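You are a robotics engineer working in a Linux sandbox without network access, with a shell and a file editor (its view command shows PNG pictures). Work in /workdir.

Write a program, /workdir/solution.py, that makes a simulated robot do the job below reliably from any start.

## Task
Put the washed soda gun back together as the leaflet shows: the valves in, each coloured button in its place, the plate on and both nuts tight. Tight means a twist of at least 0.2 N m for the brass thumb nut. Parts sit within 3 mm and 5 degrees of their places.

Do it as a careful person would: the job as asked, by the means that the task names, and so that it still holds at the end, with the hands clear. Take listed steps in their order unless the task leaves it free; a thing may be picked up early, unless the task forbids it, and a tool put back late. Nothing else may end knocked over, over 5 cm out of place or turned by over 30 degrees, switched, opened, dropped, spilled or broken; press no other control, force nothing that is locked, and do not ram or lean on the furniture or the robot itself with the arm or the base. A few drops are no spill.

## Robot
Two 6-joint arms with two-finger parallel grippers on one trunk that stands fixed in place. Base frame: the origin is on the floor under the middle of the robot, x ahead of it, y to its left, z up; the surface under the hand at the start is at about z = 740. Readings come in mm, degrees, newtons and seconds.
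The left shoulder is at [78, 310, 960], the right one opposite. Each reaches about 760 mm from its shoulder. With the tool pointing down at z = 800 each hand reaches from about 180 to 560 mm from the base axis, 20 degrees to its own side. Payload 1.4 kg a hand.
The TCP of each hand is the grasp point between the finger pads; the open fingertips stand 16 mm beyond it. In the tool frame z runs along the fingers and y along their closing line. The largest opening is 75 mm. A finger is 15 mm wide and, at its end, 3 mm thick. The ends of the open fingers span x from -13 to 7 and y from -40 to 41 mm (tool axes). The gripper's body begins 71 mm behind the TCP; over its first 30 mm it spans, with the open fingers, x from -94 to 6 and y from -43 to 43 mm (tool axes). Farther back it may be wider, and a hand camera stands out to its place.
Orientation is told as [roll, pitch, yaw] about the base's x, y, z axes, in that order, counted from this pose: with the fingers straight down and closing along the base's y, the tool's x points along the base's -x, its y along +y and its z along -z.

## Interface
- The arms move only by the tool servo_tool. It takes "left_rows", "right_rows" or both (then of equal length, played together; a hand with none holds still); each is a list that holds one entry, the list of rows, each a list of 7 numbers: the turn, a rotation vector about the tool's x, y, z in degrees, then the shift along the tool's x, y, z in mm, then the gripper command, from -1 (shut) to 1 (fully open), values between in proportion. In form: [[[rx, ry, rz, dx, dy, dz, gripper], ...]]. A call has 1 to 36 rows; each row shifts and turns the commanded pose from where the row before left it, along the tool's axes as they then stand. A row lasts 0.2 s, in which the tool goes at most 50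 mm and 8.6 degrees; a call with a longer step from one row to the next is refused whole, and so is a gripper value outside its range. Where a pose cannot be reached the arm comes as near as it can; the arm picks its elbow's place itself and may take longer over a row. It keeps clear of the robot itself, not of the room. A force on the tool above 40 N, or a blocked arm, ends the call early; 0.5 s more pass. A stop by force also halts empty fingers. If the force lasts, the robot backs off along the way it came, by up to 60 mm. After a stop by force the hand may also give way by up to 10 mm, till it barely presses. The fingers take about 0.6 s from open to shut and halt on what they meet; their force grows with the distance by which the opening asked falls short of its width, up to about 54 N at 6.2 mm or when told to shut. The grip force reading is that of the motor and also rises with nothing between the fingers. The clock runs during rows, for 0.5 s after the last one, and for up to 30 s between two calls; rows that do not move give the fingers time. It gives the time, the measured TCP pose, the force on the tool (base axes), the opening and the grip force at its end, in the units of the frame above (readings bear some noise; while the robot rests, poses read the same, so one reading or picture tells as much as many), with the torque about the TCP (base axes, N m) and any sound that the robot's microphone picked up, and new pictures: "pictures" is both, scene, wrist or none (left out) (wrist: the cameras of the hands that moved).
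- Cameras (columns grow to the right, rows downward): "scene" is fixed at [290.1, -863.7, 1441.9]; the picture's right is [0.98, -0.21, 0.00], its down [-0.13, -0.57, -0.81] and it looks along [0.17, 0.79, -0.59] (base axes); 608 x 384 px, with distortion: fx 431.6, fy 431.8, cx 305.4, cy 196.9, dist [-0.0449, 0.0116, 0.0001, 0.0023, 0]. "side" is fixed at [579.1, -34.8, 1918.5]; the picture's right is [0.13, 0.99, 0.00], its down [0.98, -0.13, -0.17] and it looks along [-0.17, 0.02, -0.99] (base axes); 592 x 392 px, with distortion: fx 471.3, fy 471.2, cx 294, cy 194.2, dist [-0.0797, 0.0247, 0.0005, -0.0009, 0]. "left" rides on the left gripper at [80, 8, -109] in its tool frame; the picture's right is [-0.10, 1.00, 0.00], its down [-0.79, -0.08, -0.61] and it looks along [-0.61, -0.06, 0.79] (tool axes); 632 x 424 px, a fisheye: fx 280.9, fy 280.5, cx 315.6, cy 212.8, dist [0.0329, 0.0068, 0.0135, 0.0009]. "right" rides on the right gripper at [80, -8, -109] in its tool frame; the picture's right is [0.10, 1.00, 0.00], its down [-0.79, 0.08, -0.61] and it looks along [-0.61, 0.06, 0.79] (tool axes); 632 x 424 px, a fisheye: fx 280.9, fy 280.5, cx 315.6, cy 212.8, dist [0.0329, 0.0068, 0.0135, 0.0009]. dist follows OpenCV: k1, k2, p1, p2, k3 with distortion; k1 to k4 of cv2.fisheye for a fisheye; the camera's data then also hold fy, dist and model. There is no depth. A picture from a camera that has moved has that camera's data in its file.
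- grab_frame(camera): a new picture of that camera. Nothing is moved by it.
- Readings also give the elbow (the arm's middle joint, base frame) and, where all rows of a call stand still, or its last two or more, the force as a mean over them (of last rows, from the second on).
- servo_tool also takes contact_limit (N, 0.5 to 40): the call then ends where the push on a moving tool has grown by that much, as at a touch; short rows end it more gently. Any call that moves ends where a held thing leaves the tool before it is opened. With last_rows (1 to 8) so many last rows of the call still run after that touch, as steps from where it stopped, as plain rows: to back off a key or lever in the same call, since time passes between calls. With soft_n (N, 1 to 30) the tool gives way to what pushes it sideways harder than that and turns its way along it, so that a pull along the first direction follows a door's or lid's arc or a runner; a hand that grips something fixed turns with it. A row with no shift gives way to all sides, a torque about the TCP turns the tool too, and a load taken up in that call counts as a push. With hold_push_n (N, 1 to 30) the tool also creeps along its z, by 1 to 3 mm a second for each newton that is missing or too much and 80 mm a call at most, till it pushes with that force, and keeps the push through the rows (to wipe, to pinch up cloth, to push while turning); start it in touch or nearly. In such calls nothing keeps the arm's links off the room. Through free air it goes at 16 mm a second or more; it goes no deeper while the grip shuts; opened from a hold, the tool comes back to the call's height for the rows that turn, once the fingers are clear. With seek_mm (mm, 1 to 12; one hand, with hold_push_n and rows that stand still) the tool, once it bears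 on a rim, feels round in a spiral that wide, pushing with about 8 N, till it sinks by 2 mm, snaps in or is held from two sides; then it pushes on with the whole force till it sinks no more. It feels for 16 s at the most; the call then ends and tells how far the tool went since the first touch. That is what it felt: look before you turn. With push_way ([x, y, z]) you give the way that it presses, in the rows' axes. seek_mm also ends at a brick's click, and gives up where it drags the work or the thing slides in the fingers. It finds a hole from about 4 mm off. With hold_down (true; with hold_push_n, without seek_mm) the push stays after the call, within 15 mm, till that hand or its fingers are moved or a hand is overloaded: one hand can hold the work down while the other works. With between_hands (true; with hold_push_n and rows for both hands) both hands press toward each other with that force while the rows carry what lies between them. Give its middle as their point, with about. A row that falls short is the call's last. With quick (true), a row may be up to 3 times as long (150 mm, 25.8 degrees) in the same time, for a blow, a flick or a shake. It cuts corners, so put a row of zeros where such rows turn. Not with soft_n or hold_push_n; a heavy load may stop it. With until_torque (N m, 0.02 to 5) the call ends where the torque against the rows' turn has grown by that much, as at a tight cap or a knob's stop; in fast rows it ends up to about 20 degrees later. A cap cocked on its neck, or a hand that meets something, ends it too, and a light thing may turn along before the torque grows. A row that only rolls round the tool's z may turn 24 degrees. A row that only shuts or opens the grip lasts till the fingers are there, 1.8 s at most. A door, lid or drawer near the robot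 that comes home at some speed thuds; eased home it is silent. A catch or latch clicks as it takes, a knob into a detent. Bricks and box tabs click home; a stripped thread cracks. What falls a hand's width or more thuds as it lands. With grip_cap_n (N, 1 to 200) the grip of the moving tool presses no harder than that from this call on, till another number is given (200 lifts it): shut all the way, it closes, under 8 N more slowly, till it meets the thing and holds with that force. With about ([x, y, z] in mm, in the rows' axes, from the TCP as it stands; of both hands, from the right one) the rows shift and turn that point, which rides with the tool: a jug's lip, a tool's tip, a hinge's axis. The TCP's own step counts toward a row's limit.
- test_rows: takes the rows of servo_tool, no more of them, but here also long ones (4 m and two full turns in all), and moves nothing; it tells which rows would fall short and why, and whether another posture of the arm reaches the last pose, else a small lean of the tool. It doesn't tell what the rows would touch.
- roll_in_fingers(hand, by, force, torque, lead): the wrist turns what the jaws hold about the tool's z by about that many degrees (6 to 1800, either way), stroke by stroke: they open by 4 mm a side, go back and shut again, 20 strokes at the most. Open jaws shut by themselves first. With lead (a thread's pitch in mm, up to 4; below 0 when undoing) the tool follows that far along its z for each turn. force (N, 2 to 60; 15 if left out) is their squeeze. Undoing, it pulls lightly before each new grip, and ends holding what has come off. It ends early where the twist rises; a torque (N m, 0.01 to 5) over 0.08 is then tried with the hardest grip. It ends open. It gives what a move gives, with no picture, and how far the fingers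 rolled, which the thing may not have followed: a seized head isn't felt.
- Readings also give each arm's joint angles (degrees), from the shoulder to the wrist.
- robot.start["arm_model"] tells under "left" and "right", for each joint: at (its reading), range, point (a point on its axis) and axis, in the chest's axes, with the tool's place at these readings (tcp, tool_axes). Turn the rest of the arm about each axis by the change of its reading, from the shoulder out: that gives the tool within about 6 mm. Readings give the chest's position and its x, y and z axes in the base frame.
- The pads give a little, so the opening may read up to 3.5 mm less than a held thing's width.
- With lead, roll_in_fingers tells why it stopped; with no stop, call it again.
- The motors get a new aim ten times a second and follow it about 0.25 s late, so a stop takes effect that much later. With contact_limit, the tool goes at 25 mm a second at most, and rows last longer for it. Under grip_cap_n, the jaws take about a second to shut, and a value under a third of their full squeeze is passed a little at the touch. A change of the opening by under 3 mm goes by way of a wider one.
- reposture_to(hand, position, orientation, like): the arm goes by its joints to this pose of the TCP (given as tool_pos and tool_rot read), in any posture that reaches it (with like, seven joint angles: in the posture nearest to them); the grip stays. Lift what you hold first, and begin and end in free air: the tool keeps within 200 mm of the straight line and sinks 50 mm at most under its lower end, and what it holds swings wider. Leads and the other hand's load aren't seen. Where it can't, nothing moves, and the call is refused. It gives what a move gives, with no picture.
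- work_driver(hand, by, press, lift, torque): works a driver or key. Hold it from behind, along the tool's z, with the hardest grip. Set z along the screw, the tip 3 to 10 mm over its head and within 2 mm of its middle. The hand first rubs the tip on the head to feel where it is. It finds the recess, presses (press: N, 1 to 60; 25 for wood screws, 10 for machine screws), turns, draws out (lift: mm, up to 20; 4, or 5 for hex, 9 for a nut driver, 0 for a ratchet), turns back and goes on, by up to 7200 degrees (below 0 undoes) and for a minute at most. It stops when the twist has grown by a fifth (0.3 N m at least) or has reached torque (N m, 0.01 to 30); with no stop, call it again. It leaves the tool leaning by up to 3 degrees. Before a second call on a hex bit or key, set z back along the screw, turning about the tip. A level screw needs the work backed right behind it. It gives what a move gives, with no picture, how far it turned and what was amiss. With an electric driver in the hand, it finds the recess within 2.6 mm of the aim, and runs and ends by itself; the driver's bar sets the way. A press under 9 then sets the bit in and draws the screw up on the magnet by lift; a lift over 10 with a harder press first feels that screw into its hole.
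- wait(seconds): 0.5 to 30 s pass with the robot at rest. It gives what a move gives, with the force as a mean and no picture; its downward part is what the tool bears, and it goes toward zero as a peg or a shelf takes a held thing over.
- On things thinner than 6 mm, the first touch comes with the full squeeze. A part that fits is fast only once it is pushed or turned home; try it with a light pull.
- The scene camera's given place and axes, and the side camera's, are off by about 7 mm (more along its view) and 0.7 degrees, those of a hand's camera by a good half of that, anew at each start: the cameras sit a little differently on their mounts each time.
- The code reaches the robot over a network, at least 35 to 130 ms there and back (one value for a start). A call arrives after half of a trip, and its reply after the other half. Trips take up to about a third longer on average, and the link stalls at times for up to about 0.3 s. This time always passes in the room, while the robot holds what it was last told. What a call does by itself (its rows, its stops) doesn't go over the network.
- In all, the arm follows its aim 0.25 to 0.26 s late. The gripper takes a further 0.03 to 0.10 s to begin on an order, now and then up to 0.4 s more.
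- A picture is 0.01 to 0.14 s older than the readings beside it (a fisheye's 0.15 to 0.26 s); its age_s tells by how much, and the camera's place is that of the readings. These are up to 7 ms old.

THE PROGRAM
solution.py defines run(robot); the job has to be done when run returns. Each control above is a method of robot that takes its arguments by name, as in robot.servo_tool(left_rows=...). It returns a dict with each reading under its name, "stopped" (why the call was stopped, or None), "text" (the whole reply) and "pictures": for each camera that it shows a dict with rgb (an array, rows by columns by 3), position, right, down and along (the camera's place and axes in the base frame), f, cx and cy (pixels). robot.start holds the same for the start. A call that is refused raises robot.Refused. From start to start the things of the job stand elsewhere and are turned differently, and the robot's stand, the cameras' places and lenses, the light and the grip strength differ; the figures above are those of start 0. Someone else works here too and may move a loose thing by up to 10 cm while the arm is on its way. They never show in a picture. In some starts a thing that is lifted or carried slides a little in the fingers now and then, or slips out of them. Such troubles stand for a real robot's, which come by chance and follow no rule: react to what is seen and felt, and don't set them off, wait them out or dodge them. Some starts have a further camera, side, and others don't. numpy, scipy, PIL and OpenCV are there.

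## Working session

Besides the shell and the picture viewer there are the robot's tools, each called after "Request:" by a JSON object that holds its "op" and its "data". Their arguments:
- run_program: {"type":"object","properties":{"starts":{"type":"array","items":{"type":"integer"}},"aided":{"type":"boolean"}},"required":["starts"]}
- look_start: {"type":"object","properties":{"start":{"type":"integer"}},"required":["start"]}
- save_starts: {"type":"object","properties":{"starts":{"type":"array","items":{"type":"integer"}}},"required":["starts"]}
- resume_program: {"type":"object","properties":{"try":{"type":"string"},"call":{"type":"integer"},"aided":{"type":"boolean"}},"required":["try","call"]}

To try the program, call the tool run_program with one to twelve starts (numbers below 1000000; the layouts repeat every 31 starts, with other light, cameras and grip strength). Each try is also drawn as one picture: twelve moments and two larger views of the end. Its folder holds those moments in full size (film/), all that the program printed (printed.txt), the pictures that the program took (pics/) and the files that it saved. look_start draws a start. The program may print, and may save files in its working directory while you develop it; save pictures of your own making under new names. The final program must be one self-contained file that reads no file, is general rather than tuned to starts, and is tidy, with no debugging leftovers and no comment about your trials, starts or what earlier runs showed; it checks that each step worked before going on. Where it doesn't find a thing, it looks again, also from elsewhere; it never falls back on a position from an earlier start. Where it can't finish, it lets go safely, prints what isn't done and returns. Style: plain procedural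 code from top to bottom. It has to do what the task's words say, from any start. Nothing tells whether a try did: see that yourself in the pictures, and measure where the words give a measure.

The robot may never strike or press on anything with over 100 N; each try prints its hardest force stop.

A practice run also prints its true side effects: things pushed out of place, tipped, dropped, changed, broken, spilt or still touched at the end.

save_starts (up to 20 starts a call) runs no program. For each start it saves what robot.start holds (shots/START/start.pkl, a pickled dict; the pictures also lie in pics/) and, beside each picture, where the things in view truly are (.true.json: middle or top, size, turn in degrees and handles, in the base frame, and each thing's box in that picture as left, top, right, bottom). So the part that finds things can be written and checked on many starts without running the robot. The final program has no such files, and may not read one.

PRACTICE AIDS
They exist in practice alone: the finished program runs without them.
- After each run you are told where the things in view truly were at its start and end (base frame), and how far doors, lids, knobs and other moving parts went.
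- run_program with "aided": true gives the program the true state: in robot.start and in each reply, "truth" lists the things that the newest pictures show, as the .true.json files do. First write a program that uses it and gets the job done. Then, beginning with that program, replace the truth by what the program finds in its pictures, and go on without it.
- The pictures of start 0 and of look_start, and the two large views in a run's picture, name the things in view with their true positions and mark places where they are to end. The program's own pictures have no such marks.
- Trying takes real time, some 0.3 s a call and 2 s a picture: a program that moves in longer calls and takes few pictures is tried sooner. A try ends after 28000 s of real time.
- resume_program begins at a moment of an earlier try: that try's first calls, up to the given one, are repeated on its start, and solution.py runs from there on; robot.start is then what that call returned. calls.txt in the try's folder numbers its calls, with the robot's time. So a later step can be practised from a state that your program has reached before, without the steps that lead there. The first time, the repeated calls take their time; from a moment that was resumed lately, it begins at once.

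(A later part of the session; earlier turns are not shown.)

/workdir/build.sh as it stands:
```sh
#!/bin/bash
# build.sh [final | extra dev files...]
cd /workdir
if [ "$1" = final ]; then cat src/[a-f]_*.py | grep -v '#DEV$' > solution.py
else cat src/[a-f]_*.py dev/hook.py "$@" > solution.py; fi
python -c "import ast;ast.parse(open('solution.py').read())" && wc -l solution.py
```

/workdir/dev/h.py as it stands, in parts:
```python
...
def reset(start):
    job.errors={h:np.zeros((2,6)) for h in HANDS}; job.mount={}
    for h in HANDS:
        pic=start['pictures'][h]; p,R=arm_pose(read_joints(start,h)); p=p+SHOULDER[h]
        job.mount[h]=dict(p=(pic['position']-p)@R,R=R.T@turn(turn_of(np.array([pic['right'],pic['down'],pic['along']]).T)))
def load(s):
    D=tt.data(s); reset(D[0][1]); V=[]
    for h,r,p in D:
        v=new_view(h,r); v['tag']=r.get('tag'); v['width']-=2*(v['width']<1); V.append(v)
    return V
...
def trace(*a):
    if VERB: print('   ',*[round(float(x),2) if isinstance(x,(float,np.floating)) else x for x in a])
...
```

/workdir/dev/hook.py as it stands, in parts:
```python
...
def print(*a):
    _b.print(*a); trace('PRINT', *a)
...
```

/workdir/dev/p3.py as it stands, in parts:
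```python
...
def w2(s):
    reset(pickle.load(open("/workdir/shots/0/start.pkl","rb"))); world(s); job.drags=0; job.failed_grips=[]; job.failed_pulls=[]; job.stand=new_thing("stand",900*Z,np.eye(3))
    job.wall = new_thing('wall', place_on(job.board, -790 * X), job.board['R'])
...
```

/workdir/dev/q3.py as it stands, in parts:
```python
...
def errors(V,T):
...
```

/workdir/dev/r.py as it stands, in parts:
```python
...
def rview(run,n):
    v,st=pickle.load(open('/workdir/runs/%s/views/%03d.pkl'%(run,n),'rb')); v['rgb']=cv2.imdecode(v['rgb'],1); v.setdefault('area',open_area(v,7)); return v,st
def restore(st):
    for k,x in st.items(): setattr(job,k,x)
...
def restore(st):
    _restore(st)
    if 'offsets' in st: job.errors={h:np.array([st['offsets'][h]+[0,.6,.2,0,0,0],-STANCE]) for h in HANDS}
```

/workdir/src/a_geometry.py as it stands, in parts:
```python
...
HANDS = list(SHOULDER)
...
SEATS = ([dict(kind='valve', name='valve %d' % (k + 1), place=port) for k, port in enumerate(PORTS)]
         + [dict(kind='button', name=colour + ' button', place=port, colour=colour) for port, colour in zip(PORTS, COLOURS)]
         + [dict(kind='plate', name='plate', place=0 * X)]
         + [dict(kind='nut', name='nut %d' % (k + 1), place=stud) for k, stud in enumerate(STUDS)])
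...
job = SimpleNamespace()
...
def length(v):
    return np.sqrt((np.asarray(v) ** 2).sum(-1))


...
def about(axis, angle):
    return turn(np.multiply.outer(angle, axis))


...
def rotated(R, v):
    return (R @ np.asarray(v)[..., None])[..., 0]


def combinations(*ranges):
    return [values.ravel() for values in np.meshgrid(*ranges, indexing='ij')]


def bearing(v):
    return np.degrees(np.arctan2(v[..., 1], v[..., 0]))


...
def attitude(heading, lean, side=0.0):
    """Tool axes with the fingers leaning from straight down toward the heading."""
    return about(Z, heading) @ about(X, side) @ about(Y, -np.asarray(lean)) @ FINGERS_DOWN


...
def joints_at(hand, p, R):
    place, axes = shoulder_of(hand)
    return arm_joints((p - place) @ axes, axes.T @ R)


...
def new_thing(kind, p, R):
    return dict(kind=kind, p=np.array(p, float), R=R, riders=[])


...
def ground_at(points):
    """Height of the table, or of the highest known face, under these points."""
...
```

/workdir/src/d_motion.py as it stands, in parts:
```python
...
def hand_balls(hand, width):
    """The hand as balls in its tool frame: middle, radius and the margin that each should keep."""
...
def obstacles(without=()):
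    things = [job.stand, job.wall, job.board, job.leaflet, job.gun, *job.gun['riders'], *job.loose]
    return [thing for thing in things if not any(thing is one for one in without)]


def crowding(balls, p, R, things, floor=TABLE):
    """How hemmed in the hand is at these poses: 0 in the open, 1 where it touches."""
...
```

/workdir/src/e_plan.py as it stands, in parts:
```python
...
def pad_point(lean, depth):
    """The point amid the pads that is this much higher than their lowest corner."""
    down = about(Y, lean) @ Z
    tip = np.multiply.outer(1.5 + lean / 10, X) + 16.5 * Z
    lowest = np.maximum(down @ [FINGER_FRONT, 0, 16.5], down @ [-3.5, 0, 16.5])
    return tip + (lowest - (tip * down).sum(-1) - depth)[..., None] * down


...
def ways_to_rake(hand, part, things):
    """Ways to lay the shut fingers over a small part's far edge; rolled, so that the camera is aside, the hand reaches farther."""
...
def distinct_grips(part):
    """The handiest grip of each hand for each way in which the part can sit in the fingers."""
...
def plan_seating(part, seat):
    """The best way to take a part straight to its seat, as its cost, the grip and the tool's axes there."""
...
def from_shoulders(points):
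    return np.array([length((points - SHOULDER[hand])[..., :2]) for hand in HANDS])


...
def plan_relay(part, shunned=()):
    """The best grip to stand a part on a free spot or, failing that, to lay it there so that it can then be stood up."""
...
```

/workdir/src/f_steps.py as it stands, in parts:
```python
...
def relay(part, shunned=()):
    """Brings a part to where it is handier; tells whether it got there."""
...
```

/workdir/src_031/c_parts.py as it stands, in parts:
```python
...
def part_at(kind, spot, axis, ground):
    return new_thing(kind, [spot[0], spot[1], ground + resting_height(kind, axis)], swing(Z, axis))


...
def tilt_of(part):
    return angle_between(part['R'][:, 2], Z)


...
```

```bash
cd /workdir/dev; grep -h 'FOUND valve' ../runs/020_start21/log.txt ../runs/020_start27/log.txt | head -20; cat > p4.py <<'E'
from p3 import *
for s,pos in ((21,(677,72)),):
  for b in range(0,360,45):
    w2(s)
    part=min(job.loose,key=lambda p:length(p['p'][:2]-pos))
    part.update(part_at('valve',part['p'],about(Z,b)@about(Y,84)@Z,740))
    job.gun['p']=np.array([483,-172,837.])
    out=[]
    for k in range(4):
        G=distinct_grips(part); g=plan_relay(part)
        W=[w for h in HANDS for w in ways_to_rake(h,part,obstacles([part]))]
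        out.append((part['p'][:2].round().tolist(),round(((part['p']-job.board['p'])@job.board['R'])[1]),len(G),g and round(g['cost'],1),len(W)))
        if g or not W: break
        w=min(W,key=lambda w:w['cost']); part['p']=part['p']-20*w['outward']; part.update(part_at('valve',part['p'],part['R'][:,2],ground_at(part['p']+20*Z)))
    print(s,b,out,flush=True)
E
time python p4.py 2>&1 | tail -20
```

```text
21 0 [([677.0, 72.0], 167, 0, None, 11), ([657.0, 76.0], 147, 2, np.float64(0.9), 25)]
21 45 [([677.0, 72.0], 167, 0, None, 9), ([657.0, 76.0], 147, 3, np.float64(2.9), 25)]
21 90 [([677.0, 72.0], 167, 0, None, 9), ([657.0, 76.0], 147, 4, np.float64(17.8), 27)]
21 135 [([677.0, 72.0], 167, 1, np.float64(19.1), 11)]
21 180 [([677.0, 72.0], 167, 0, None, 11), ([657.0, 76.0], 147, 3, np.float64(0.4), 25)]
21 225 [([677.0, 72.0], 167, 1, np.float64(13.4), 9)]
21 270 [([677.0, 72.0], 167, 0, None, 11), ([657.0, 72.0], 147, 4, np.float64(1.7), 29)]
21 315 [([677.0, 72.0], 167, 1, np.float64(27.0), 12)]grep: ../runs/020_start27/log.txt: No such file or directory

real	0m5.092s
user	0m5.053s
sys	0m0.108s
```

```bash
cd /workdir; cat > dev/odd.py <<'E'

class Enough(Exception): pass
_fit = fit
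def fit(seat):
    for _ in range(8):
        odd = [part for part in job.loose if part is not job.plate and not plan_seating(part, next(s for s in SEATS if s['kind'] == part['kind']))[1]]
        trace('ODD', [(part['kind'], part['p'].round().tolist(), round(tilt_of(part))) for part in odd])
        odd = [part for part in odd if tilt_of(part) > 15 or from_shoulders(part['p']).min() > 600]
        if not odd: raise Enough
        relay(max(odd, key=lambda part: from_shoulders(part['p']).min()))
    raise Enough
_run = run
def run(robot):
    try: _run(robot)
    except Enough: print('capped', len(job.gun['riders']))
E
./build.sh dev/odd.py
```

```text
2096 solution.py
```

Request:
{"op": "run_program", "data": {"starts": [4,21,27,19], "aided": true}}

```text
start 4: the program ran to its end; ended at 396 s after 139 calls; force stops 0; side effects: none; picture: runs/033_start4/film.png
truly, at the start (base frame, mm): soda gun body middle [585.0, 3.0, 805.0], turned -90.0 degrees; gun valve middle [531.0, 313.0, 763.0], turned -58.0 degrees; blue gun button middle [430.0, -154.0, 758.0], turned 66.0 degrees; gun valve middle [515.0, -15.0, 763.0], turned 41.0 degrees; brown gun button middle [371.0, -108.0, 758.0], turned -62.0 degrees; gun valve middle [517.0, 232.0, 763.0], turned 155.0 degrees; yellow gun button middle [531.0, -345.0, 748.0], turned 148.0 degrees; green gun button middle [580.0, -346.0, 748.0], turned 13.0 degrees; gun valve middle [529.0, 362.0, 753.0], turned -175.0 degrees; red gun button middle [707.0, -93.0, 748.0], turned -157.0 degrees; gun valve middle [505.0, 140.0, 763.0], turned -114.0 degrees; orange gun button middle [455.0, -212.0, 758.0], turned -107.0 degrees; button plate middle [450.0, 155.0, 761.0], turned -90.0 degrees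; brass thumb nut middle [384.0, -21.0, 761.0], turned -18.0 degrees; brass thumb nut middle [353.0, -169.0, 751.0], turned 121.0 degrees; door lever middle [139.0, 672.0, 1021.0], turned to -0.0 degrees (shut 0.0, open 40.0)
truly, at the end (base frame, mm): soda gun body middle [377.0, -8.0, 803.0], turned -154.0 degrees; gun valve middle [531.0, 313.0, 763.0], turned -58.0 degrees; blue gun button middle [430.0, -154.0, 758.0], turned 66.0 degrees; gun valve middle [411.0, -284.0, 763.0], turned 32.0 degrees; brown gun button middle [412.0, 296.0, 758.0], turned -14.0 degrees; gun valve middle [517.0, 232.0, 763.0], turned 155.0 degrees; yellow gun button middle [531.0, -345.0, 748.0], turned 148.0 degrees; gun valve middle [630.0, 173.0, 763.0], turned -80.0 degrees; green gun button middle [580.0, -346.0, 748.0], turned 13.0 degrees; gun valve middle [529.0, 362.0, 753.0], turned -175.0 degrees; red gun button middle [361.0, -368.0, 749.0], turned -54.0 degrees; gun valve middle [505.0, 140.0, 763.0], turned -114.0 degrees; orange gun button middle [455.0, -212.0, 758.0], turned -107.0 degrees; button plate middle [445.0, 158.0, 761.0], turned -95.0 degrees; brass thumb nut middle [491.0, -282.0, 761.0], turned -64.0 degrees; brass thumb nut middle [353.0, -169.0, 751.0], turned 121.0 degrees
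truly, parts that move: door lever turns from 0 (shut) to 40 (open) degrees: -0 at the start, -0 to -0 on the way, -0 at the end
capped 0

start 21: the program ran to its end; ended at 1136 s after 333 calls; force stops 0; side effects: none; picture: runs/033_start21/film.png
truly, at the start (base frame, mm): soda gun body middle [578.0, -72.0, 805.0], turned -89.0 degrees; gun valve middle [492.0, -41.0, 763.0], turned 126.0 degrees; blue gun button middle [599.0, -246.0, 758.0], turned -147.0 degrees; gun valve middle [677.0, 72.0, 745.0], turned 73.0 degrees; brown gun button middle [494.0, -97.0, 758.0], turned -109.0 degrees; gun valve middle [446.0, 188.0, 763.0], turned 95.0 degrees; yellow gun button middle [394.0, -309.0, 758.0], turned 70.0 degrees; gun valve middle [633.0, 139.0, 763.0], turned -139.0 degrees; green gun button middle [653.0, -222.0, 758.0], turned 89.0 degrees; gun valve middle [521.0, 232.0, 763.0], turned 35.0 degrees; red gun button middle [518.0, -295.0, 758.0], turned -59.0 degrees; gun valve middle [514.0, 143.0, 763.0], turned 92.0 degrees; orange gun button middle [386.0, -188.0, 758.0], turned 85.0 degrees; button plate middle [440.0, 77.0, 761.0], turned -89.0 degrees; brass thumb nut middle [724.0, -44.0, 751.0], turned 127.0 degrees; brass thumb nut middle [475.0, -234.0, 761.0], turned -64.0 degrees
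truly, at the end (base frame, mm): soda gun body middle [445.0, -231.0, 805.0], turned -82.0 degrees; gun valve middle [393.0, -63.0, 763.0], turned 141.0 degrees; blue gun button middle [393.0, 177.0, 758.0], turned -136.0 degrees; gun valve middle [777.0, 104.0, 746.0], turned -84.0 degrees; brown gun button middle [435.0, 315.0, 748.0], turned -76.0 degrees; gun valve middle [446.0, 187.0, 763.0], turned 95.0 degrees; yellow gun button middle [394.0, -22.0, 758.0], turned 115.0 degrees; gun valve middle [633.0, 139.0, 763.0], turned -139.0 degrees; green gun button middle [374.0, -422.0, 748.0], turned 36.0 degrees; gun valve middle [521.0, 232.0, 763.0], turned 35.0 degrees; red gun button middle [394.0, 217.0, 758.0], turned -21.0 degrees; gun valve middle [514.0, 143.0, 763.0], turned 92.0 degrees; orange gun button middle [493.0, 196.0, 758.0], turned 121.0 degrees; button plate middle [439.0, 77.0, 761.0], turned -89.0 degrees; brass thumb nut middle [467.0, -25.0, 761.0], turned 132.0 degrees; brass thumb nut middle [433.0, -64.0, 761.0], turned -30.0 degrees
valve 1: a valve is out of reach
capped 0

start 27: the program ran to its end; ended at 772 s after 231 calls; force stops 0; side effects: none; picture: runs/033_start27/film.png
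truly, at the start (base frame, mm): soda gun body middle [599.0, -76.0, 805.0], turned 86.0 degrees; gun valve middle [638.0, 87.0, 745.0], turned 72.0 degrees; blue gun button middle [356.0, -354.0, 758.0], turned 150.0 degrees; gun valve middle [418.0, -35.0, 763.0], turned 105.0 degrees; brown gun button middle [497.0, -147.0, 758.0], turned -153.0 degrees; gun valve middle [437.0, -202.0, 763.0], turned 159.0 degrees; yellow gun button middle [376.0, -308.0, 758.0], turned 1.0 degrees; gun valve middle [446.0, -105.0, 763.0], turned -31.0 degrees; green gun button middle [380.0, -136.0, 758.0], turned -176.0 degrees; gun valve middle [608.0, 215.0, 763.0], turned -122.0 degrees; red gun button middle [375.0, -407.0, 758.0], turned 48.0 degrees; gun valve middle [453.0, -36.0, 763.0], turned -165.0 degrees; orange gun button middle [540.0, -390.0, 758.0], turned 127.0 degrees; button plate middle [400.0, 55.0, 761.0], turned -90.0 degrees; brass thumb nut middle [324.0, -234.0, 761.0], turned -70.0 degrees; brass thumb nut middle [405.0, -97.0, 761.0], turned 158.0 degrees
truly, at the end (base frame, mm): soda gun body middle [459.0, -160.0, 805.0], turned 51.0 degrees; gun valve middle [626.0, 90.0, 745.0], turned 0.0 degrees; blue gun button middle [356.0, -354.0, 758.0], turned 150.0 degrees; gun valve middle [418.0, -35.0, 763.0], turned 105.0 degrees; brown gun button middle [445.0, -378.0, 758.0], turned 170.0 degrees; gun valve middle [468.0, 199.0, 763.0], turned -172.0 degrees; yellow gun button middle [376.0, -308.0, 758.0], turned 1.0 degrees; gun valve middle [365.0, 201.0, 763.0], turned 0.0 degrees; green gun button middle [380.0, -136.0, 758.0], turned -176.0 degrees; gun valve middle [608.0, 215.0, 763.0], turned -122.0 degrees; red gun button middle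 [375.0, -407.0, 758.0], turned 48.0 degrees; gun valve middle [453.0, -36.0, 763.0], turned -165.0 degrees; orange gun button middle [540.0, -390.0, 758.0], turned 127.0 degrees; button plate middle [400.0, 55.0, 761.0], turned -90.0 degrees; brass thumb nut middle [365.0, -60.0, 761.0], turned -30.0 degrees; brass thumb nut middle [405.0, -97.0, 761.0], turned 158.0 degrees
valve 1: a valve is out of reach
valve 1: a valve is out of reach
valve 1: a valve is out of reach
not done: valve 1, valve 2, valve 3, valve 4, valve 5, valve 6, blue button, brown button, yellow button, green button, red button, orange button, plate, nut 1, tightening nut 1, nut 2, tightening nut 2

start 19: the program ran to its end; ended at 320 s after 121 calls; force stops 0; side effects: none; picture: runs/033_start19/film.png
truly, at the start (base frame, mm): soda gun body middle [628.0, 30.0, 803.0], turned -1.0 degrees; gun valve middle [446.0, 22.0, 763.0], turned -138.0 degrees; blue gun button middle [335.0, -53.0, 758.0], turned 40.0 degrees; gun valve middle [521.0, 113.0, 763.0], turned 65.0 degrees; brown gun button middle [641.0, -96.0, 748.0], turned -40.0 degrees; gun valve middle [584.0, 352.0, 753.0], turned -117.0 degrees; yellow gun button middle [429.0, -315.0, 758.0], turned 144.0 degrees; gun valve middle [594.0, 269.0, 763.0], turned 2.0 degrees; green gun button middle [406.0, -107.0, 758.0], turned 10.0 degrees; gun valve middle [491.0, 363.0, 753.0], turned -132.0 degrees; red gun button middle [641.0, -48.0, 748.0], turned -129.0 degrees; gun valve middle [373.0, 64.0, 763.0], turned -70.0 degrees; orange gun button middle [432.0, -173.0, 758.0], turned -43.0 degrees; button plate middle [400.0, 155.0, 761.0], turned -90.0 degrees; brass thumb nut middle [388.0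, -226.0, 761.0], turned 64.0 degrees; brass thumb nut middle [588.0, -336.0, 751.0], turned 170.0 degrees
truly, at the end (base frame, mm): soda gun body middle [467.0, 16.0, 805.0], turned 11.0 degrees; gun valve middle [432.0, 301.0, 763.0], turned -87.0 degrees; blue gun button middle [495.0, -238.0, 758.0], turned 1.0 degrees; gun valve middle [521.0, 113.0, 763.0], turned 65.0 degrees; brown gun button middle [641.0, -96.0, 748.0], turned -40.0 degrees; gun valve middle [584.0, 352.0, 753.0], turned -117.0 degrees; yellow gun button middle [429.0, -315.0, 758.0], turned 144.0 degrees; gun valve middle [594.0, 269.0, 763.0], turned 2.0 degrees; green gun button middle [406.0, -107.0, 758.0], turned 10.0 degrees; gun valve middle [491.0, 363.0, 753.0], turned -132.0 degrees; red gun button middle [509.0, -298.0, 758.0], turned -168.0 degrees; gun valve middle [375.0, -158.0, 763.0], turned -100.0 degrees; orange gun button middle [432.0, -173.0, 758.0], turned -43.0 degrees; button plate middle [400.0, 155.0, 761.0], turned -90.0 degrees; brass thumb nut middle [388.0, -226.0, 761.0], turned 64.0 degrees; brass thumb nut middle [588.0, -336.0, 751.0], turned 170.0 degrees
truly, parts that move: door lever turns from 0 (shut) to 40 (open) degrees: -0 at the start, -0 to -0 on the way, -0 at the end
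capped 0
```

```bash
cd /workdir; for s in 4 21 27; do echo == $s; grep -E 'RAKE|rake|RELAY|PRINT|ODD|drag|set down|FOUND.*tilt [1-9][0-9]' runs/033_start$s/log.txt | cut -c1-230; done
```

```text
== 4
85/34 FOUND button [715.05 -81.98 747.94] tilt 179.82 0.41 0.69 [ 1.12  0.04 -0.22]
85/52 drag 15.21 1 [-230.    0.    0.] to [415.06  -3.99 838.  ] -160.38 blockers 3
85/53 RELAY valve [520.9  -11.29 763.51] 0.01 right 9.13 35.0 0.11
128/54 set down 1.34 [ 420.   -280.    763.75] 0.47
142/55 RELAY button [ 376.51 -104.58  758.34] 0.01 left -49.49 20.0 0.09
161/56 set down 0.83 [420.   300.   758.43] 0.83
174/58 RELAY nut [389.39 -16.29 760.96] 0.0 right 45.6 20.0 0.06
190/59 set down 1.76 [ 500.   -280.    761.33] 1.19
235/60 dragged [-236.75    5.83    0.  ] of [-230.    0.    0.]
258/67 RAKE button [715.05 -81.98 747.94] 179.82 right 50 0.59 (array([ 23.06,  79.9 ,  48.32,   2.94,  -3.32, -86.73]), np.float64(23.274772350127876))
273/68 before rake ('red gu', [707.0, -93.0, 748.0], 'tilt', 180, 'yaw', -157.0)
279/68 after rake ('red gu', [679.0, -104.0, 748.0], 'tilt', 180, 'yaw', -158.0)
298/71 FOUND button [ 687.31 -100.19  747.9 ] tilt 179.82 2.81 0.62 [ 1.07  0.03 -0.2 ]
298/77 ODD [('button', [687.0, -100.0, 748.0], 180)]
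298/78 RELAY button [ 687.31 -100.19  747.9 ] 179.82 right 22.81 45.0 0.5
336/79 set down 53.2 [ 400.   -380.    749.87] 94.82
353/84 ODD [('button', [393.0, -380.0, 749.0], 95)]
353/84 RELAY button [ 393.5  -379.6   749.48] 94.8 right 266.75 40.0 2.19
375/85 set down 4.37 [ 380.   -360.    750.55] 12.36
396/89 ODD []
396/89 PRINT capped 0
== 21
204/134 drag 15.0 1 [-110.   -190.53    0.  ] to [ 499.24 -236.05  838.  ] -113.91 blockers 6
204/134 RELAY valve [499.2  -37.58 763.44] 0.01 right 23.99 25.0 0.08
249/135 set down 1.0 [400.   -60.   763.45] 0.18
260/136 RELAY button [ 608.16 -241.92  758.45] 0.0 right 29.36 35.0 0.26
271/137 set down 2.21 [ 400.  -120.   758.5] 0.38
282/138 RELAY button [ 525.86 -291.27  758.45] 0.0 right 21.0 45.0 0.1
293/139 set down 2.03 [400.  220.  758.5] 0.16
307/140 RELAY button [ 402.01 -304.3   758.48] 0.01 right -4.75 15.0 0.06
319/140 set down 2.7 [400.   -20.   758.55] 0.6
331/141 RELAY nut [ 482.9  -230.51  760.74] 0.01 right 5.4 20.0 0.06
341/142 set down 3.41 [440.   -60.   761.08] 1.22
352/143 RELAY button [501.27 -93.59 758.53] 0.0 left -33.4 35.0 0.11
370/144 set down 2.48 [440.   320.   748.65] 0.82
426/145 dragged [-107.87 -189.66    0.  ] of [-110.   -190.53    0.  ]
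448/152 drag 8.08 0 [-51.96  30.     0.  ] to [ 441.46 -193.22  838.  ] -79.31 blockers 2
448/152 RELAY button [ 393.13 -184.14  758.47] 0.0 left 302.16 35.0 0.08
467/153 set down 2.92 [500.   200.   758.73] 1.26
480/154 RELAY button [ 397.65 -120.18  758.19] 0.01 left -44.8 25.0 0.08
492/155 set down 2.82 [400.   180.   758.58] 0.64
519/156 dragged [-50.2   24.71   0.  ] of [-51.96  30.     0.  ]
540/161 RAKE nut [733.01 -39.48 750.95] 0.01 right 60 4.07 (array([ 22.62,  90.39,  33.57,  -2.77,   7.58, -93.97]), np.float64(7.6876367689144445))
557/161 before rake ('brass ', [724.0, -44.0, 751.0], 'tilt', 0, 'yaw', 127.0)
563/162 after rake ('brass ', [696.0, -59.0, 751.0], 'tilt', 0, 'yaw', 126.0)
611/171 FOUND valve [683.36  79.99 745.35] tilt 83.8 6.91 0.49 [ 0.05  0.05 -0.63]
611/174 RAKE nut [705.24 -55.31 750.81] 0.02 right 55 0.61 (array([ 24.78,  81.24,  48.43,  -3.64,  -3.05, -87.36]), np.float64(23.429513015461964))
624/174 before rake ('brass ', [695.0, -60.0, 751.0], 'tilt', 0, 'yaw', 126.0)
630/174 after rake ('brass ', [669.0, -73.0, 751.0], 'tilt', 0, 'yaw', 125.0)
649/179 RAKE valve [683.36  79.99 745.35] 83.8 left 45 0.68 (array([-26.02,  75.93,  52.18,   9.  ,  11.36,  77.84]), np.float64(28.71843648071905))
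660/179 before rake ('gun va', [633.0, 139.0, 763.0], 'tilt', 0, 'yaw', -139.0)
666/180 after rake ('gun va', [633.0, 139.0, 763.0], 'tilt', 0, 'yaw', -139.0)
728/194 FOUND valve [784.31 112.22 745.56] tilt 83.45 2.89 0.35 [ 0.03  0.04 -0.05]
728/199 ODD [('valve', [452.0, 192.0, 763.0], 0), ('valve', [520.0, 148.0, 763.0], 0), ('valve', [527.0, 237.0, 763.0], 0), ('button', [661.0, -218.0, 759.0], 0), ('button', [402.0, 223.0, 758.0], 0), ('button', [441.0, 320.0, 748
728/199 PRINT valve 1: a valve is out of reach
1018/379 ODD [('valve', [452.0, 192.0, 763.0], 0), ('button', [661.0, -218.0, 759.0], 0), ('button', [402.0, 223.0, 758.0], 0), ('button', [441.0, 320.0, 748.0], 0), ('nut', [675.0, -70.0, 751.0], 0), ('valve', [527.0, 237.0, 763.
1018/379 RELAY nut [675.27 -70.37 750.93] 0.0 right 371.62 45.0 1.7
1081/381 set down 6.98 [480.   -20.   761.06] 0.9
1100/386 ODD [('valve', [452.0, 192.0, 763.0], 0), ('button', [661.0, -218.0, 759.0], 0), ('button', [402.0, 223.0, 758.0], 0), ('button', [441.0, 320.0, 748.0], 0), ('valve', [527.0, 237.0, 763.0], 0), ('valve', [520.0, 146.0, 76
1100/386 RELAY button [ 660.91 -217.77  758.55] 0.0 right 31.22 40.0 0.26
1124/388 set down 5.09 [ 380.   -420.    748.58] 0.46
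1136/393 ODD [('valve', [452.0, 192.0, 763.0], 0), ('button', [402.0, 223.0, 758.0], 0), ('button', [441.0, 320.0, 748.0], 0), ('valve', [527.0, 237.0, 763.0], 0), ('valve', [520.0, 146.0, 763.0], 0), ('button', [499.0, 200.0, 758
1136/393 PRINT capped 0
== 27
180/96 FOUND valve [653.26  88.26 745.7 ] tilt 83.85 5.41 0.58 [0.02 0.05 0.1 ]
180/98 drag 9.12 0 [-173.87  -46.59    0.  ] to [ 471.54 -163.87  838.  ] 47.48 blockers 3
180/99 RELAY valve [ 450.89 -201.68  763.46] 0.0 left 309.23 45.0 0.14
228/100 set down 0.9 [480.   200.   763.58] 0.58
243/102 RELAY valve [ 459.99 -104.49  763.5 ] 0.01 right 30.28 35.0 0.06
266/103 set down 1.32 [380.   200.   763.48] 0.81
278/105 RELAY button [ 511.02 -146.55  758.51] 0.0 right 374.23 25.0 0.06
291/106 set down 1.15 [ 460.   -380.    758.47] 0.74
352/107 dragged [-177.55  -37.33    0.  ] of [-173.87  -46.59    0.  ]
375/115 RAKE valve [653.26  88.26 745.7 ] 83.85 left 45 0.82 (array([-26.01,  71.05,  62.99,   3.01,  11.25,  78.04]), np.float64(39.960433179002976))
385/115 before rake ('gun va', [638.0, 87.0, 745.0], 'tilt', 83, 'yaw', 72.0)
391/115 after rake ('gun va', [626.0, 91.0, 746.0], 'tilt', 86, 'yaw', -4.0)
434/134 FOUND valve [642.85  92.88 745.52] tilt 83.47 83.72 0.42 [-0.05  0.01  0.31]
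434/136 drag 6.69 0 [ -0. -30.   0.] to [ 465.08 -178.21  838.  ] 53.85 blockers 0
459/137 dragged [ 12.61 -28.53   0.  ] of [ -0. -30.   0.]
481/145 drag 6.94 0 [-14.14 -14.14   0.  ] to [ 465.21 -187.66  838.  ] 55.4 blockers 0
497/145 dragged [ -7.63 -10.21   0.  ] of [-14.14 -14.14   0.  ]
518/152 drag 7.19 0 [-30.   0.   0.] to [ 449.81 -184.32  838.  ] 50.72 blockers 1
518/153 RELAY nut [ 337.88 -234.75  760.88] 0.02 right -1.0 10.0 0.13
536/153 set down 2.74 [380.   -60.   760.96] 1.17
560/154 dragged [-27.24   5.54   0.  ] of [-30.   0.   0.]
582/166 ODD [('valve', [621.0, 216.0, 763.0], 0), ('valve', [481.0, 201.0, 763.0], 0), ('valve', [643.0, 93.0, 746.0], 83)]
582/166 PRINT valve 1: a valve is out of reach
663/198 FOUND valve [643.85  93.28 745.45] tilt 83.7 87.19 0.5 [-0.03  0.    0.26]
663/205 ODD [('valve', [621.0, 216.0, 763.0], 0), ('valve', [481.0, 200.0, 763.0], 0), ('valve', [644.0, 93.0, 745.0], 84)]
663/205 RELAY valve [643.85  93.28 745.45] 83.7 left 357.19 35.0 3.89
686/210 ODD [('valve', [621.0, 216.0, 763.0], 0), ('valve', [481.0, 200.0, 763.0], 0), ('valve', [635.0, 94.0, 745.0], 84)]
686/210 PRINT valve 1: a valve is out of reach
754/224 FOUND valve [640.25  91.22 745.38] tilt 83.55 82.32 0.4 [-0.08 -0.03  0.33]
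754/230 ODD [('valve', [621.0, 216.0, 763.0], 0), ('valve', [481.0, 200.0, 763.0], 0), ('valve', [640.0, 91.0, 745.0], 84)]
754/230 PRINT valve 1: a valve is out of reach
772/231 PRINT not done: valve 1, valve 2, valve 3, valve 4, valve 5, valve 6, blue button, brown button, yellow button, green button, red button, orange button, plate, nut 1, tightening nut 1, nut 2, tightening nut 2
```

```bash
cd /workdir/dev; grep -n -B12 'RAKE valve' ../runs/033_start27/log.txt | grep -E 'view|RAKE' | tail -3 | cut -c1-100;  grep -n -B40 'RAKE valve' ../runs/033_start21/log.txt | grep -E 'view|RAKE' | tail -3 | cut -c1-100; grep -A22 'RAKE valve' ../runs/033_start21/log.txt | cut -c1-200; cat s2.py
```

```text
383-364/107   view 51
387-375/112   view 52
390:375/115 RAKE valve [653.26  88.26 745.7 ] 83.85 left 45 0.82 (array([-26.01,  71.05,  62.99,   3
647-647/175   view 100
650-649/175   view 101
660:649/179 RAKE valve [683.36  79.99 745.35] 83.8 left 45 0.68 (array([-26.02,  75.93,  52.18,   9.
649/179 RAKE valve [683.36  79.99 745.35] 83.8 left 45 0.68 (array([-26.02,  75.93,  52.18,   9.  ,  11.36,  77.84]), np.float64(28.71843648071905))
657/179   . 216 l 16 [692.   79.2 807.3] off [-0.3 -1.4  7.6] F [-6.6, 3.4, 1.2] Mz -0.01 w 2.7 
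657/179   view 102
657/179 sight valve [684.18  80.91 745.08] moved [ 0.82  0.92 -0.27] tilt 83.63 0.69 reverse 0.31 ('gun va', [677.0, 72.0, 745.0], 'tilt', 83, 'yaw', 73.0)
659/179   . 217 l 8 [691.9  83.3 772.4] off [1.5 3.3 7.3] F [-1.3, 0.2, 0.8] Mz -0.03 w 2.7 
659/179 lower miss [ 1.22 -1.88  1.96] had [ 1.    0.05 -0.07]
660/179   . 218 l 2 [692.1  84.1 772.4] off [0.2 0.8 0. ] F [2.6, -0.9, 0.6] Mz -0.01 w 2.7 
660/179   view 103
660/179 before rake ('gun va', [633.0, 139.0, 763.0], 'tilt', 0, 'yaw', -139.0)
665/180   . 219 l 22 [662.2  88.4 763.5] off [12.   0.1  8.4] F [5.9, -2.7, -1.7] Mz 0.02 w 2.4 
666/180   . 220 l 2 [662.4  89.3 763.4] off [ 0.2  1.  -0.1] F [-1.4, 1.4, 0.3] Mz -0.02 w 2.6 
666/180   view 104
666/180 after rake ('gun va', [633.0, 139.0, 763.0], 'tilt', 0, 'yaw', -139.0)
668/180   . 221 l 5 [661.4  90.8 795. ] off [-0.3  1.1 -9.1] F [-0.7, -0.1, -1.1] Mz 0.01 w 2.6 
672/180   . 222 l 15 [675.6  75.6 875.2] off [ 1.8 -1.3  6.8] F [-3.1, 0.7, -0.3] Mz 0.0 w 7.3 
672/180   view 105
672/180 look round [684.18  80.91 760.  ] 1.0 ('left', np.float64(187.5655892530948))
674/180   . 223 l 6 [633.7 145.8 862.6] off [-0.1 -0.2 -5.9] F [0.0, 0.0, -0.5] Mz 0.03 w 7.3 
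674/180   view 106
674/180 look round [644.95 146.2  760.04] 0.12 ('left', np.float64(181.50606534721493))
675/180   . 224 l 6 [659.8 201.6 847.8] off [ -3.3  -1.3 -10.6] F [2.1, -0.6, -0.4] Mz -0.04 w 7.3 
675/180   view 107
675/180 look round [673.48 206.91 750.  ] 0.12 ('left', np.float64(179.5912818039367))
from r import *
# s2.py run:n run:n ... whole views with things drawn
ims=[]
for a in sys.argv[1:]:
    run,n=a.split(':'); n=int(n)
    v,st=rview(run,n)
    try: st2=rview(run,n+1)[1]
    except Exception: st2=st
    restore(st); aim(v); T=list(st['loose'])+[st['gun'],st['board']]
    if st['held']: T.append(new_thing(st['held']['kind'],place_on(v,st['grip']['p']),v['R']@st['grip']['R']))
    im=draw(v,T,1,mask=False) if os.environ.get('RAW') is None else v['rgb'][...,::-1].copy()
    cv2.putText(im,a,(2,14),0,.5,(0,0,255)); ims.append(im)
mont(ims,2,'/workdir/v/a.png')
```

```bash
cd /workdir/dev; rm -f ../v/a.png; RAW=1 python s2.py 033_start21:102 033_start21:103 033_start21:104 033_start27:53 033_start27:54 033_start27:55
```

```text
(no output)
```

View /workdir/v/a.png

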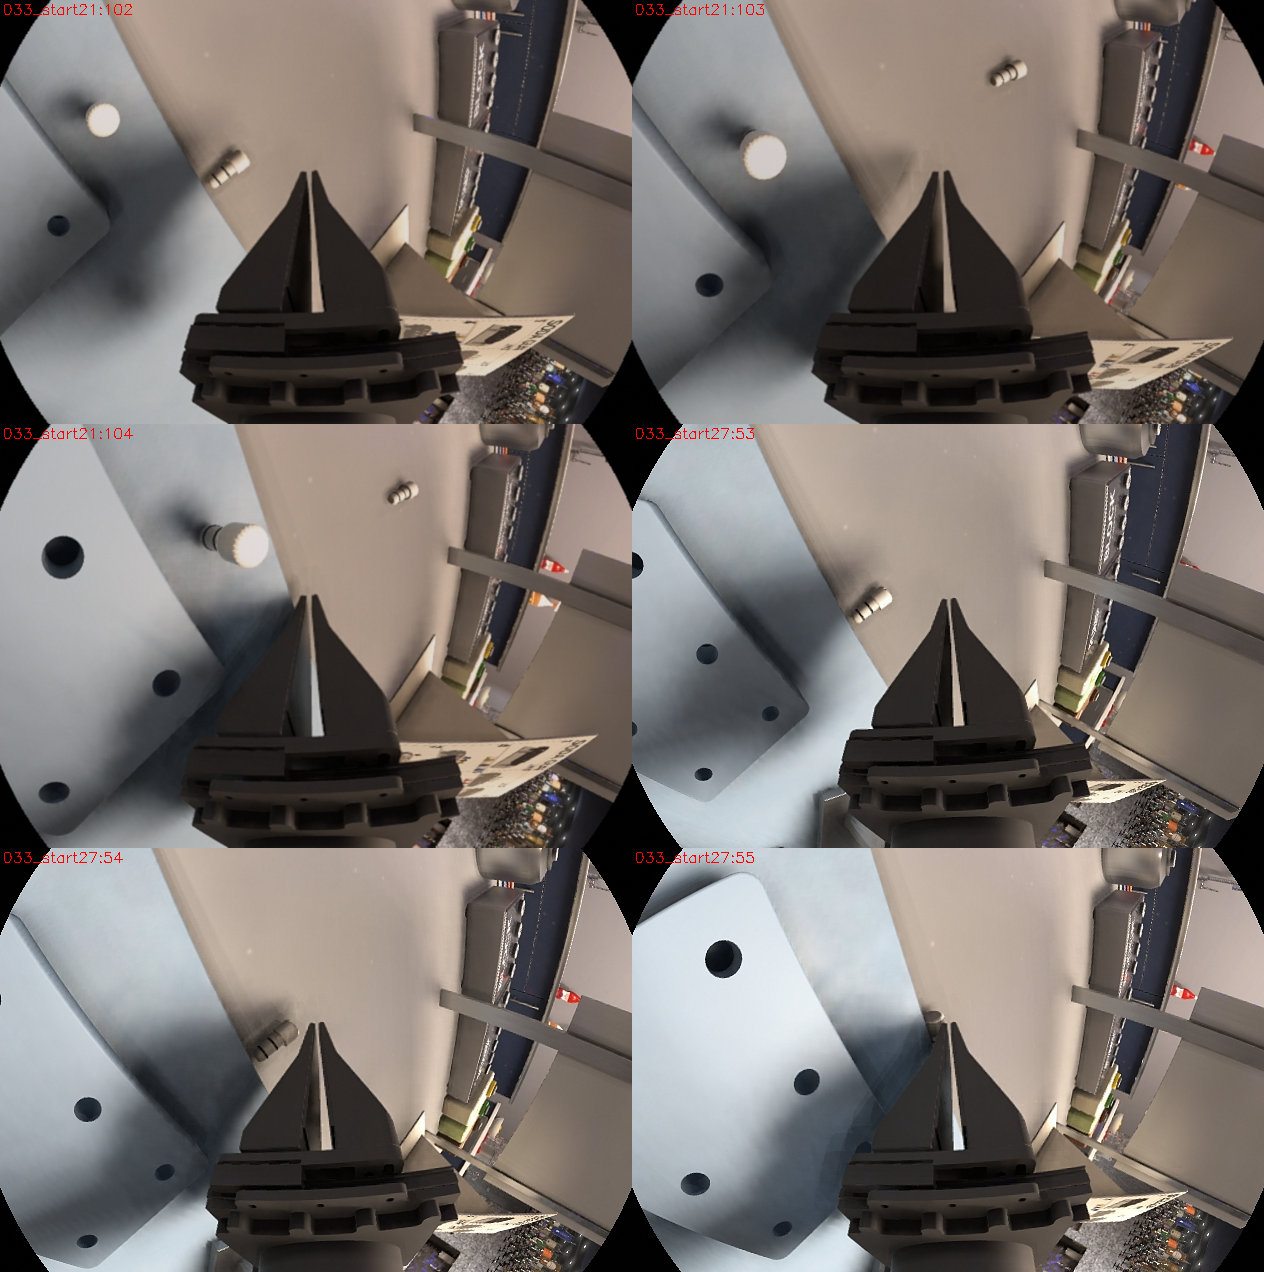

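```bash
cd /workdir/dev; cat > p5.py <<'E'
from r import *
for run,n,pos in (('033_start27',52,(653,88)),('033_start21',101,(683,80)),('033_start27',56,(643,93))):
    v,st=rview(run,n if n!=56 else 75); reset(pickle.load(open("/workdir/shots/0/start.pkl","rb"))); restore(st); job.failed_grips=[]; job.stand=new_thing("stand",900*Z,np.eye(3))
    part=min(job.loose,key=lambda p:length(p['p'][:2]-pos)); print(run,part['p'],bearing(part['R'][:,2]),'stance',job.errors['left'][1],'board y',((part['p']-job.board['p'])@job.board['R']))
    things=obstacles([part]); hand='left'
    res=[]
    for side in (-30,-20,-10,0,10,20,30):
      heading,lean=combinations(bearing(part['R'][:,2])+np.arange(0,360,10),np.arange(-55,56,2.5))
      R=attitude(heading,lean,side+0*heading); axis=part['R'][:,2]@R
      contact=part['p']+9.5*part['R'][:,2]*(1-axis[:,1:2]**2)
      p=contact-rotated(R,pad_point(lean,3.5))
      room=np.minimum(joints_at(hand,p,R)[1],joints_at(hand,p+40*Z,R)[1])
      ok=(room>3)&(abs(axis[:,1])<.4)
      if not ok.any(): continue
      balls=hand_balls(hand,26)
      c=np.array([crowding(balls[k],p[ok],R[ok],things,0) for k in (slice(0,-1),slice(-1,None))]).T
      for i in np.argsort(c.max(1))[:3]:
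          k=np.flatnonzero(ok)[i]; print(' side',side,'head',round(heading[k]),'lean',lean[k],'room',room[k].round(1),'askew',round(np.degrees(np.arcsin(axis[k,1]))),'crowd',c[i].round(2),joints_at(hand,p[k],R[k])[0].round())
E
python p5.py
```

```text
033_start27 [653.26  88.26 745.7 ] 5.413100804473862 stance [-5.99  0.66  0.54 -0.06  0.07 -0.  ] board y [-182.45  169.92   -4.5 ]
 side -30 head 5 lean 27.5 room 6.1 askew -3 crowd [0.05 0.16] [-13.  81.  34.  29. -16. -31.]
 side -30 head 15 lean 25.0 room 11.4 askew -12 crowd [0.18 0.  ] [-13.  78.  40.  26. -11. -39.]
 side -30 head 15 lean 27.5 room 20.2 askew -12 crowd [0.24 0.16] [-14.  74.  47.  20.  -9. -40.]
 side -20 head 15 lean 30.0 room 7.0 askew -11 crowd [0.   0.09] [-17.  78.  36.  31.   1. -38.]
 side -20 head 25 lean 30.0 room 10.2 askew -21 crowd [0.11 0.  ] [-18.  76.  40.  30.   7. -47.]
 side -20 head 25 lean 32.5 room 17.2 askew -21 crowd [0.19 0.18] [-19.  74.  46.  25.  10. -47.]
 side -10 head 25 lean 40.0 room 8.5 askew -21 crowd [0.   0.23] [-23.  78.  38.  31.  23. -45.]
 side -10 head 25 lean 42.5 room 15.1 askew -21 crowd [0.07 0.46] [-23.  75.  44.  25.  25. -44.]
 side -10 head 15 lean 37.5 room 8.7 askew -11 crowd [0.   0.67] [-21.  77.  38.  29.  14. -35.]
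 side 0 head 345 lean 37.5 room 6.1 askew 20 crowd [0.   0.61] [-20.  78.  35.  30.   3.  -4.]
 side 0 head 5 lean 40.0 room 4.0 askew 0 crowd [0.   0.89] [-22.  80.  32.  32.  17. -22.]
 side 0 head 355 lean 40.0 room 12.0 askew 10 crowd [0.   0.89] [-21.  76.  41.  25.  10. -13.]
 side 10 head 345 lean 40.0 room 12.7 askew 21 crowd [0.   0.87] [-23.  76.  42.  24.  13.  -0.]
 side 10 head 355 lean 42.5 room 11.0 askew 11 crowd [0.   1.15] [-24.  77.  40.  25.  20.  -9.]
 side 10 head 345 lean 42.5 room 23.0 askew 21 crowd [0.   1.16] [-23.  73.  50.  17.  13.   0.]
 side 20 head 345 lean 40.0 room 8.2 askew 21 crowd [0.27 0.9 ] [-26.  79.  36.  26.  22.   4.]
 side 20 head 345 lean 42.5 room 18.6 askew 21 crowd [0.37 1.18] [-26.  75.  46.  18.  22.   5.]
 side 20 head 355 lean 45.0 room 10.1 askew 11 crowd [0.26 1.45] [-27.  80.  38.  23.  29.  -3.]
 side 30 head 345 lean 40.0 room 3.3 askew 20 crowd [0.56 1.01] [-28.  85.  28.  29.  31.   9.]
 side 30 head 345 lean 42.5 room 13.8 askew 20 crowd [0.63 1.26] [-28.  79.  41.  19.  31.  10.]
 side 30 head 345 lean 45.0 room 24.1 askew 20 crowd [0.71 1.52] [-28.  76.  49.  11.  30.  12.]
033_start21 [683.36  79.99 745.35] 6.912783333432976 stance [ 7.81  0.06 -1.53 -0.02  0.03 -0.  ] board y [-142.87  166.78   -4.69]
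 side -30 head 27 lean 25.0 room 6.9 askew -20 crowd [0.59 0.  ] [-15.  80.  35.  28.  -3. -50.]
 side -30 head 27 lean 27.5 room 14.0 askew -20 crowd [0.65 0.  ] [-16.  77.  42.  22.  -1. -51.]
 side -30 head 17 lean 35.0 room 28.2 askew -12 crowd [0.65 0.38] [-16.  73.  53.  11.  -2. -43.]
 side -20 head 17 lean 35.0 room 6.0 askew -11 crowd [0.25 0.  ] [-18.  80.  34.  27.   6. -40.]
 side -20 head 27 lean 35.0 room 5.7 askew -21 crowd [0.33 0.  ] [-20.  80.  34.  29.  13. -49.]
 side -20 head 17 lean 37.5 room 13.8 askew -11 crowd [0.33 0.07] [-19.  76.  42.  21.   8. -40.]
 side -10 head 17 lean 42.5 room 5.5 askew -11 crowd [0.07 0.47] [-22.  80.  34.  27.  19. -36.]
 side -10 head 7 lean 42.5 room 11.8 askew -1 crowd [0.17 0.75] [-21.  77.  40.  21.  11. -27.]
 side -10 head 17 lean 45.0 room 13.0 askew -11 crowd [0.17 0.76] [-23.  77.  41.  21.  21. -36.]
 side 0 head 7 lean 47.5 room 11.5 askew 0 crowd [0.   0.98] [-24.  78.  40.  20.  22. -22.]
 side 0 head 347 lean 42.5 room 8.4 askew 20 crowd [0.  1.2] [-20.  79.  37.  23.   5.  -6.]
 side 0 head 7 lean 50.0 room 20.0 askew 0 crowd [0.   1.28] [-24.  76.  47.  13.  23. -21.]
 side 10 head 347 lean 42.5 room 3.6 askew 21 crowd [0.09 1.17] [-23.  82.  31.  27.  14.  -1.]
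 side 10 head 347 lean 45.0 room 13.6 askew 21 crowd [0.18 1.46] [-23.  77.  42.  18.  14.  -0.]
 side 10 head 7 lean 52.5 room 11.7 askew 1 crowd [0.15 1.53] [-27.  80.  39.  17.  32. -15.]
 side 20 head 347 lean 45.0 room 8.4 askew 21 crowd [0.62 1.47] [-26.  81.  36.  21.  23.   5.]
 side 20 head 357 lean 50.0 room 8.9 askew 11 crowd [0.56 1.54] [-27.  82.  35.  18.  31.  -2.]
 side 20 head 357 lean 52.5 room 18.2 askew 11 crowd [0.65 1.64] [-27.  79.  44.  10.  31.  -1.]
 side 30 head 357 lean 52.5 room 7.0 askew 12 crowd [0.97 1.51] [-30.  85.  33.  16.  38.   6.]
 side 30 head 357 lean 55.0 room 15.9 askew 12 crowd [1.06 1.76] [-30.  82.  42.   7.  38.   8.]
 side 30 head 347 lean 47.5 room 12.6 askew 20 crowd [1.03 1.79] [-28.  81.  39.  14.  31.  12.]
033_start27 [642.85  92.88 745.52] 83.71508934286985 stance [-5.99  0.66  0.54 -0.06  0.07 -0.  ] board y [-187.09  159.52   -4.68]
 side -30 head 414 lean 17.5 room 43.3 askew 22 crowd [1.8 0. ] [-17.  66.  62.  19.   7. -73.]
 side -30 head 94 lean -12.5 room 13.0 askew -12 crowd [1.8 0. ] [ -14.   65.   69.   15.   -4. -105.]
 side -30 head 424 lean 17.5 room 35.0 askew 14 crowd [1.8 0. ] [-18.  66.  63.  21.  13. -83.]
 side -20 head 84 lean 0.0 room 3.7 askew -2 crowd [1.92 0.  ] [-15.  79.  33.  49.   3. -99.]
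 side -20 head 84 lean -2.5 room 4.8 askew -2 crowd [1.97 0.  ] [-15.  78.  34.  48.   0. -98.]
 side -20 head 94 lean -2.5 room 9.5 askew -12 crowd [1.97 0.  ] [ -16.   75.   41.   45.    4. -108.]
 side -10 head 104 lean -22.5 room 3.2 askew -21 crowd [3.04 0.  ] [ -10.   78.   39.   45.  -17. -115.]
 side -10 head 104 lean -25.0 room 3.5 askew -21 crowd [3.07 0.  ] [ -10.   77.   42.   42.  -19. -115.]
 side -10 head 104 lean -27.5 room 3.7 askew -21 crowd [3.1 0. ] [  -9.   77.   44.   40.  -22. -114.]
 side 10 head 284 lean 37.5 room 6.1 askew 21 crowd [3.27 0.75] [-14.  78.  36.  40. -28.  58.]
 side 10 head 284 lean 42.5 room 15.2 askew 21 crowd [3.31 0.95] [-13.  75.  44.  32. -33.  58.]
 side 10 head 284 lean 40.0 room 10.8 askew 21 crowd [3.31 0.87] [-13.  76.  40.  36. -31.  58.]
 side 20 head 274 lean 27.5 room 18.0 askew 12 crowd [2.4 0. ] [-17.  72.  47.  34. -19.  69.]
 side 20 head 284 lean 27.5 room 22.9 askew 21 crowd [2.43 0.  ] [-19.  71.  50.  29. -13.  59.]
 side 20 head 274 lean 25.0 room 14.6 askew 12 crowd [2.47 0.  ] [-18.  73.  44.  36. -16.  69.]
 side 30 head 234 lean -40.0 room 23.9 askew -22 crowd [1.65 0.  ] [-32.  77.  55.  16.  38.  94.]
 side 30 head 234 lean -37.5 room 23.4 askew -22 crowd [1.71 0.  ] [-32.  76.  57.  15.  35.  95.]
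 side 30 head 234 lean -42.5 room 24.3 askew -22 crowd [1.74 0.  ] [-33.  79.  52.  17.  40.  94.]
```

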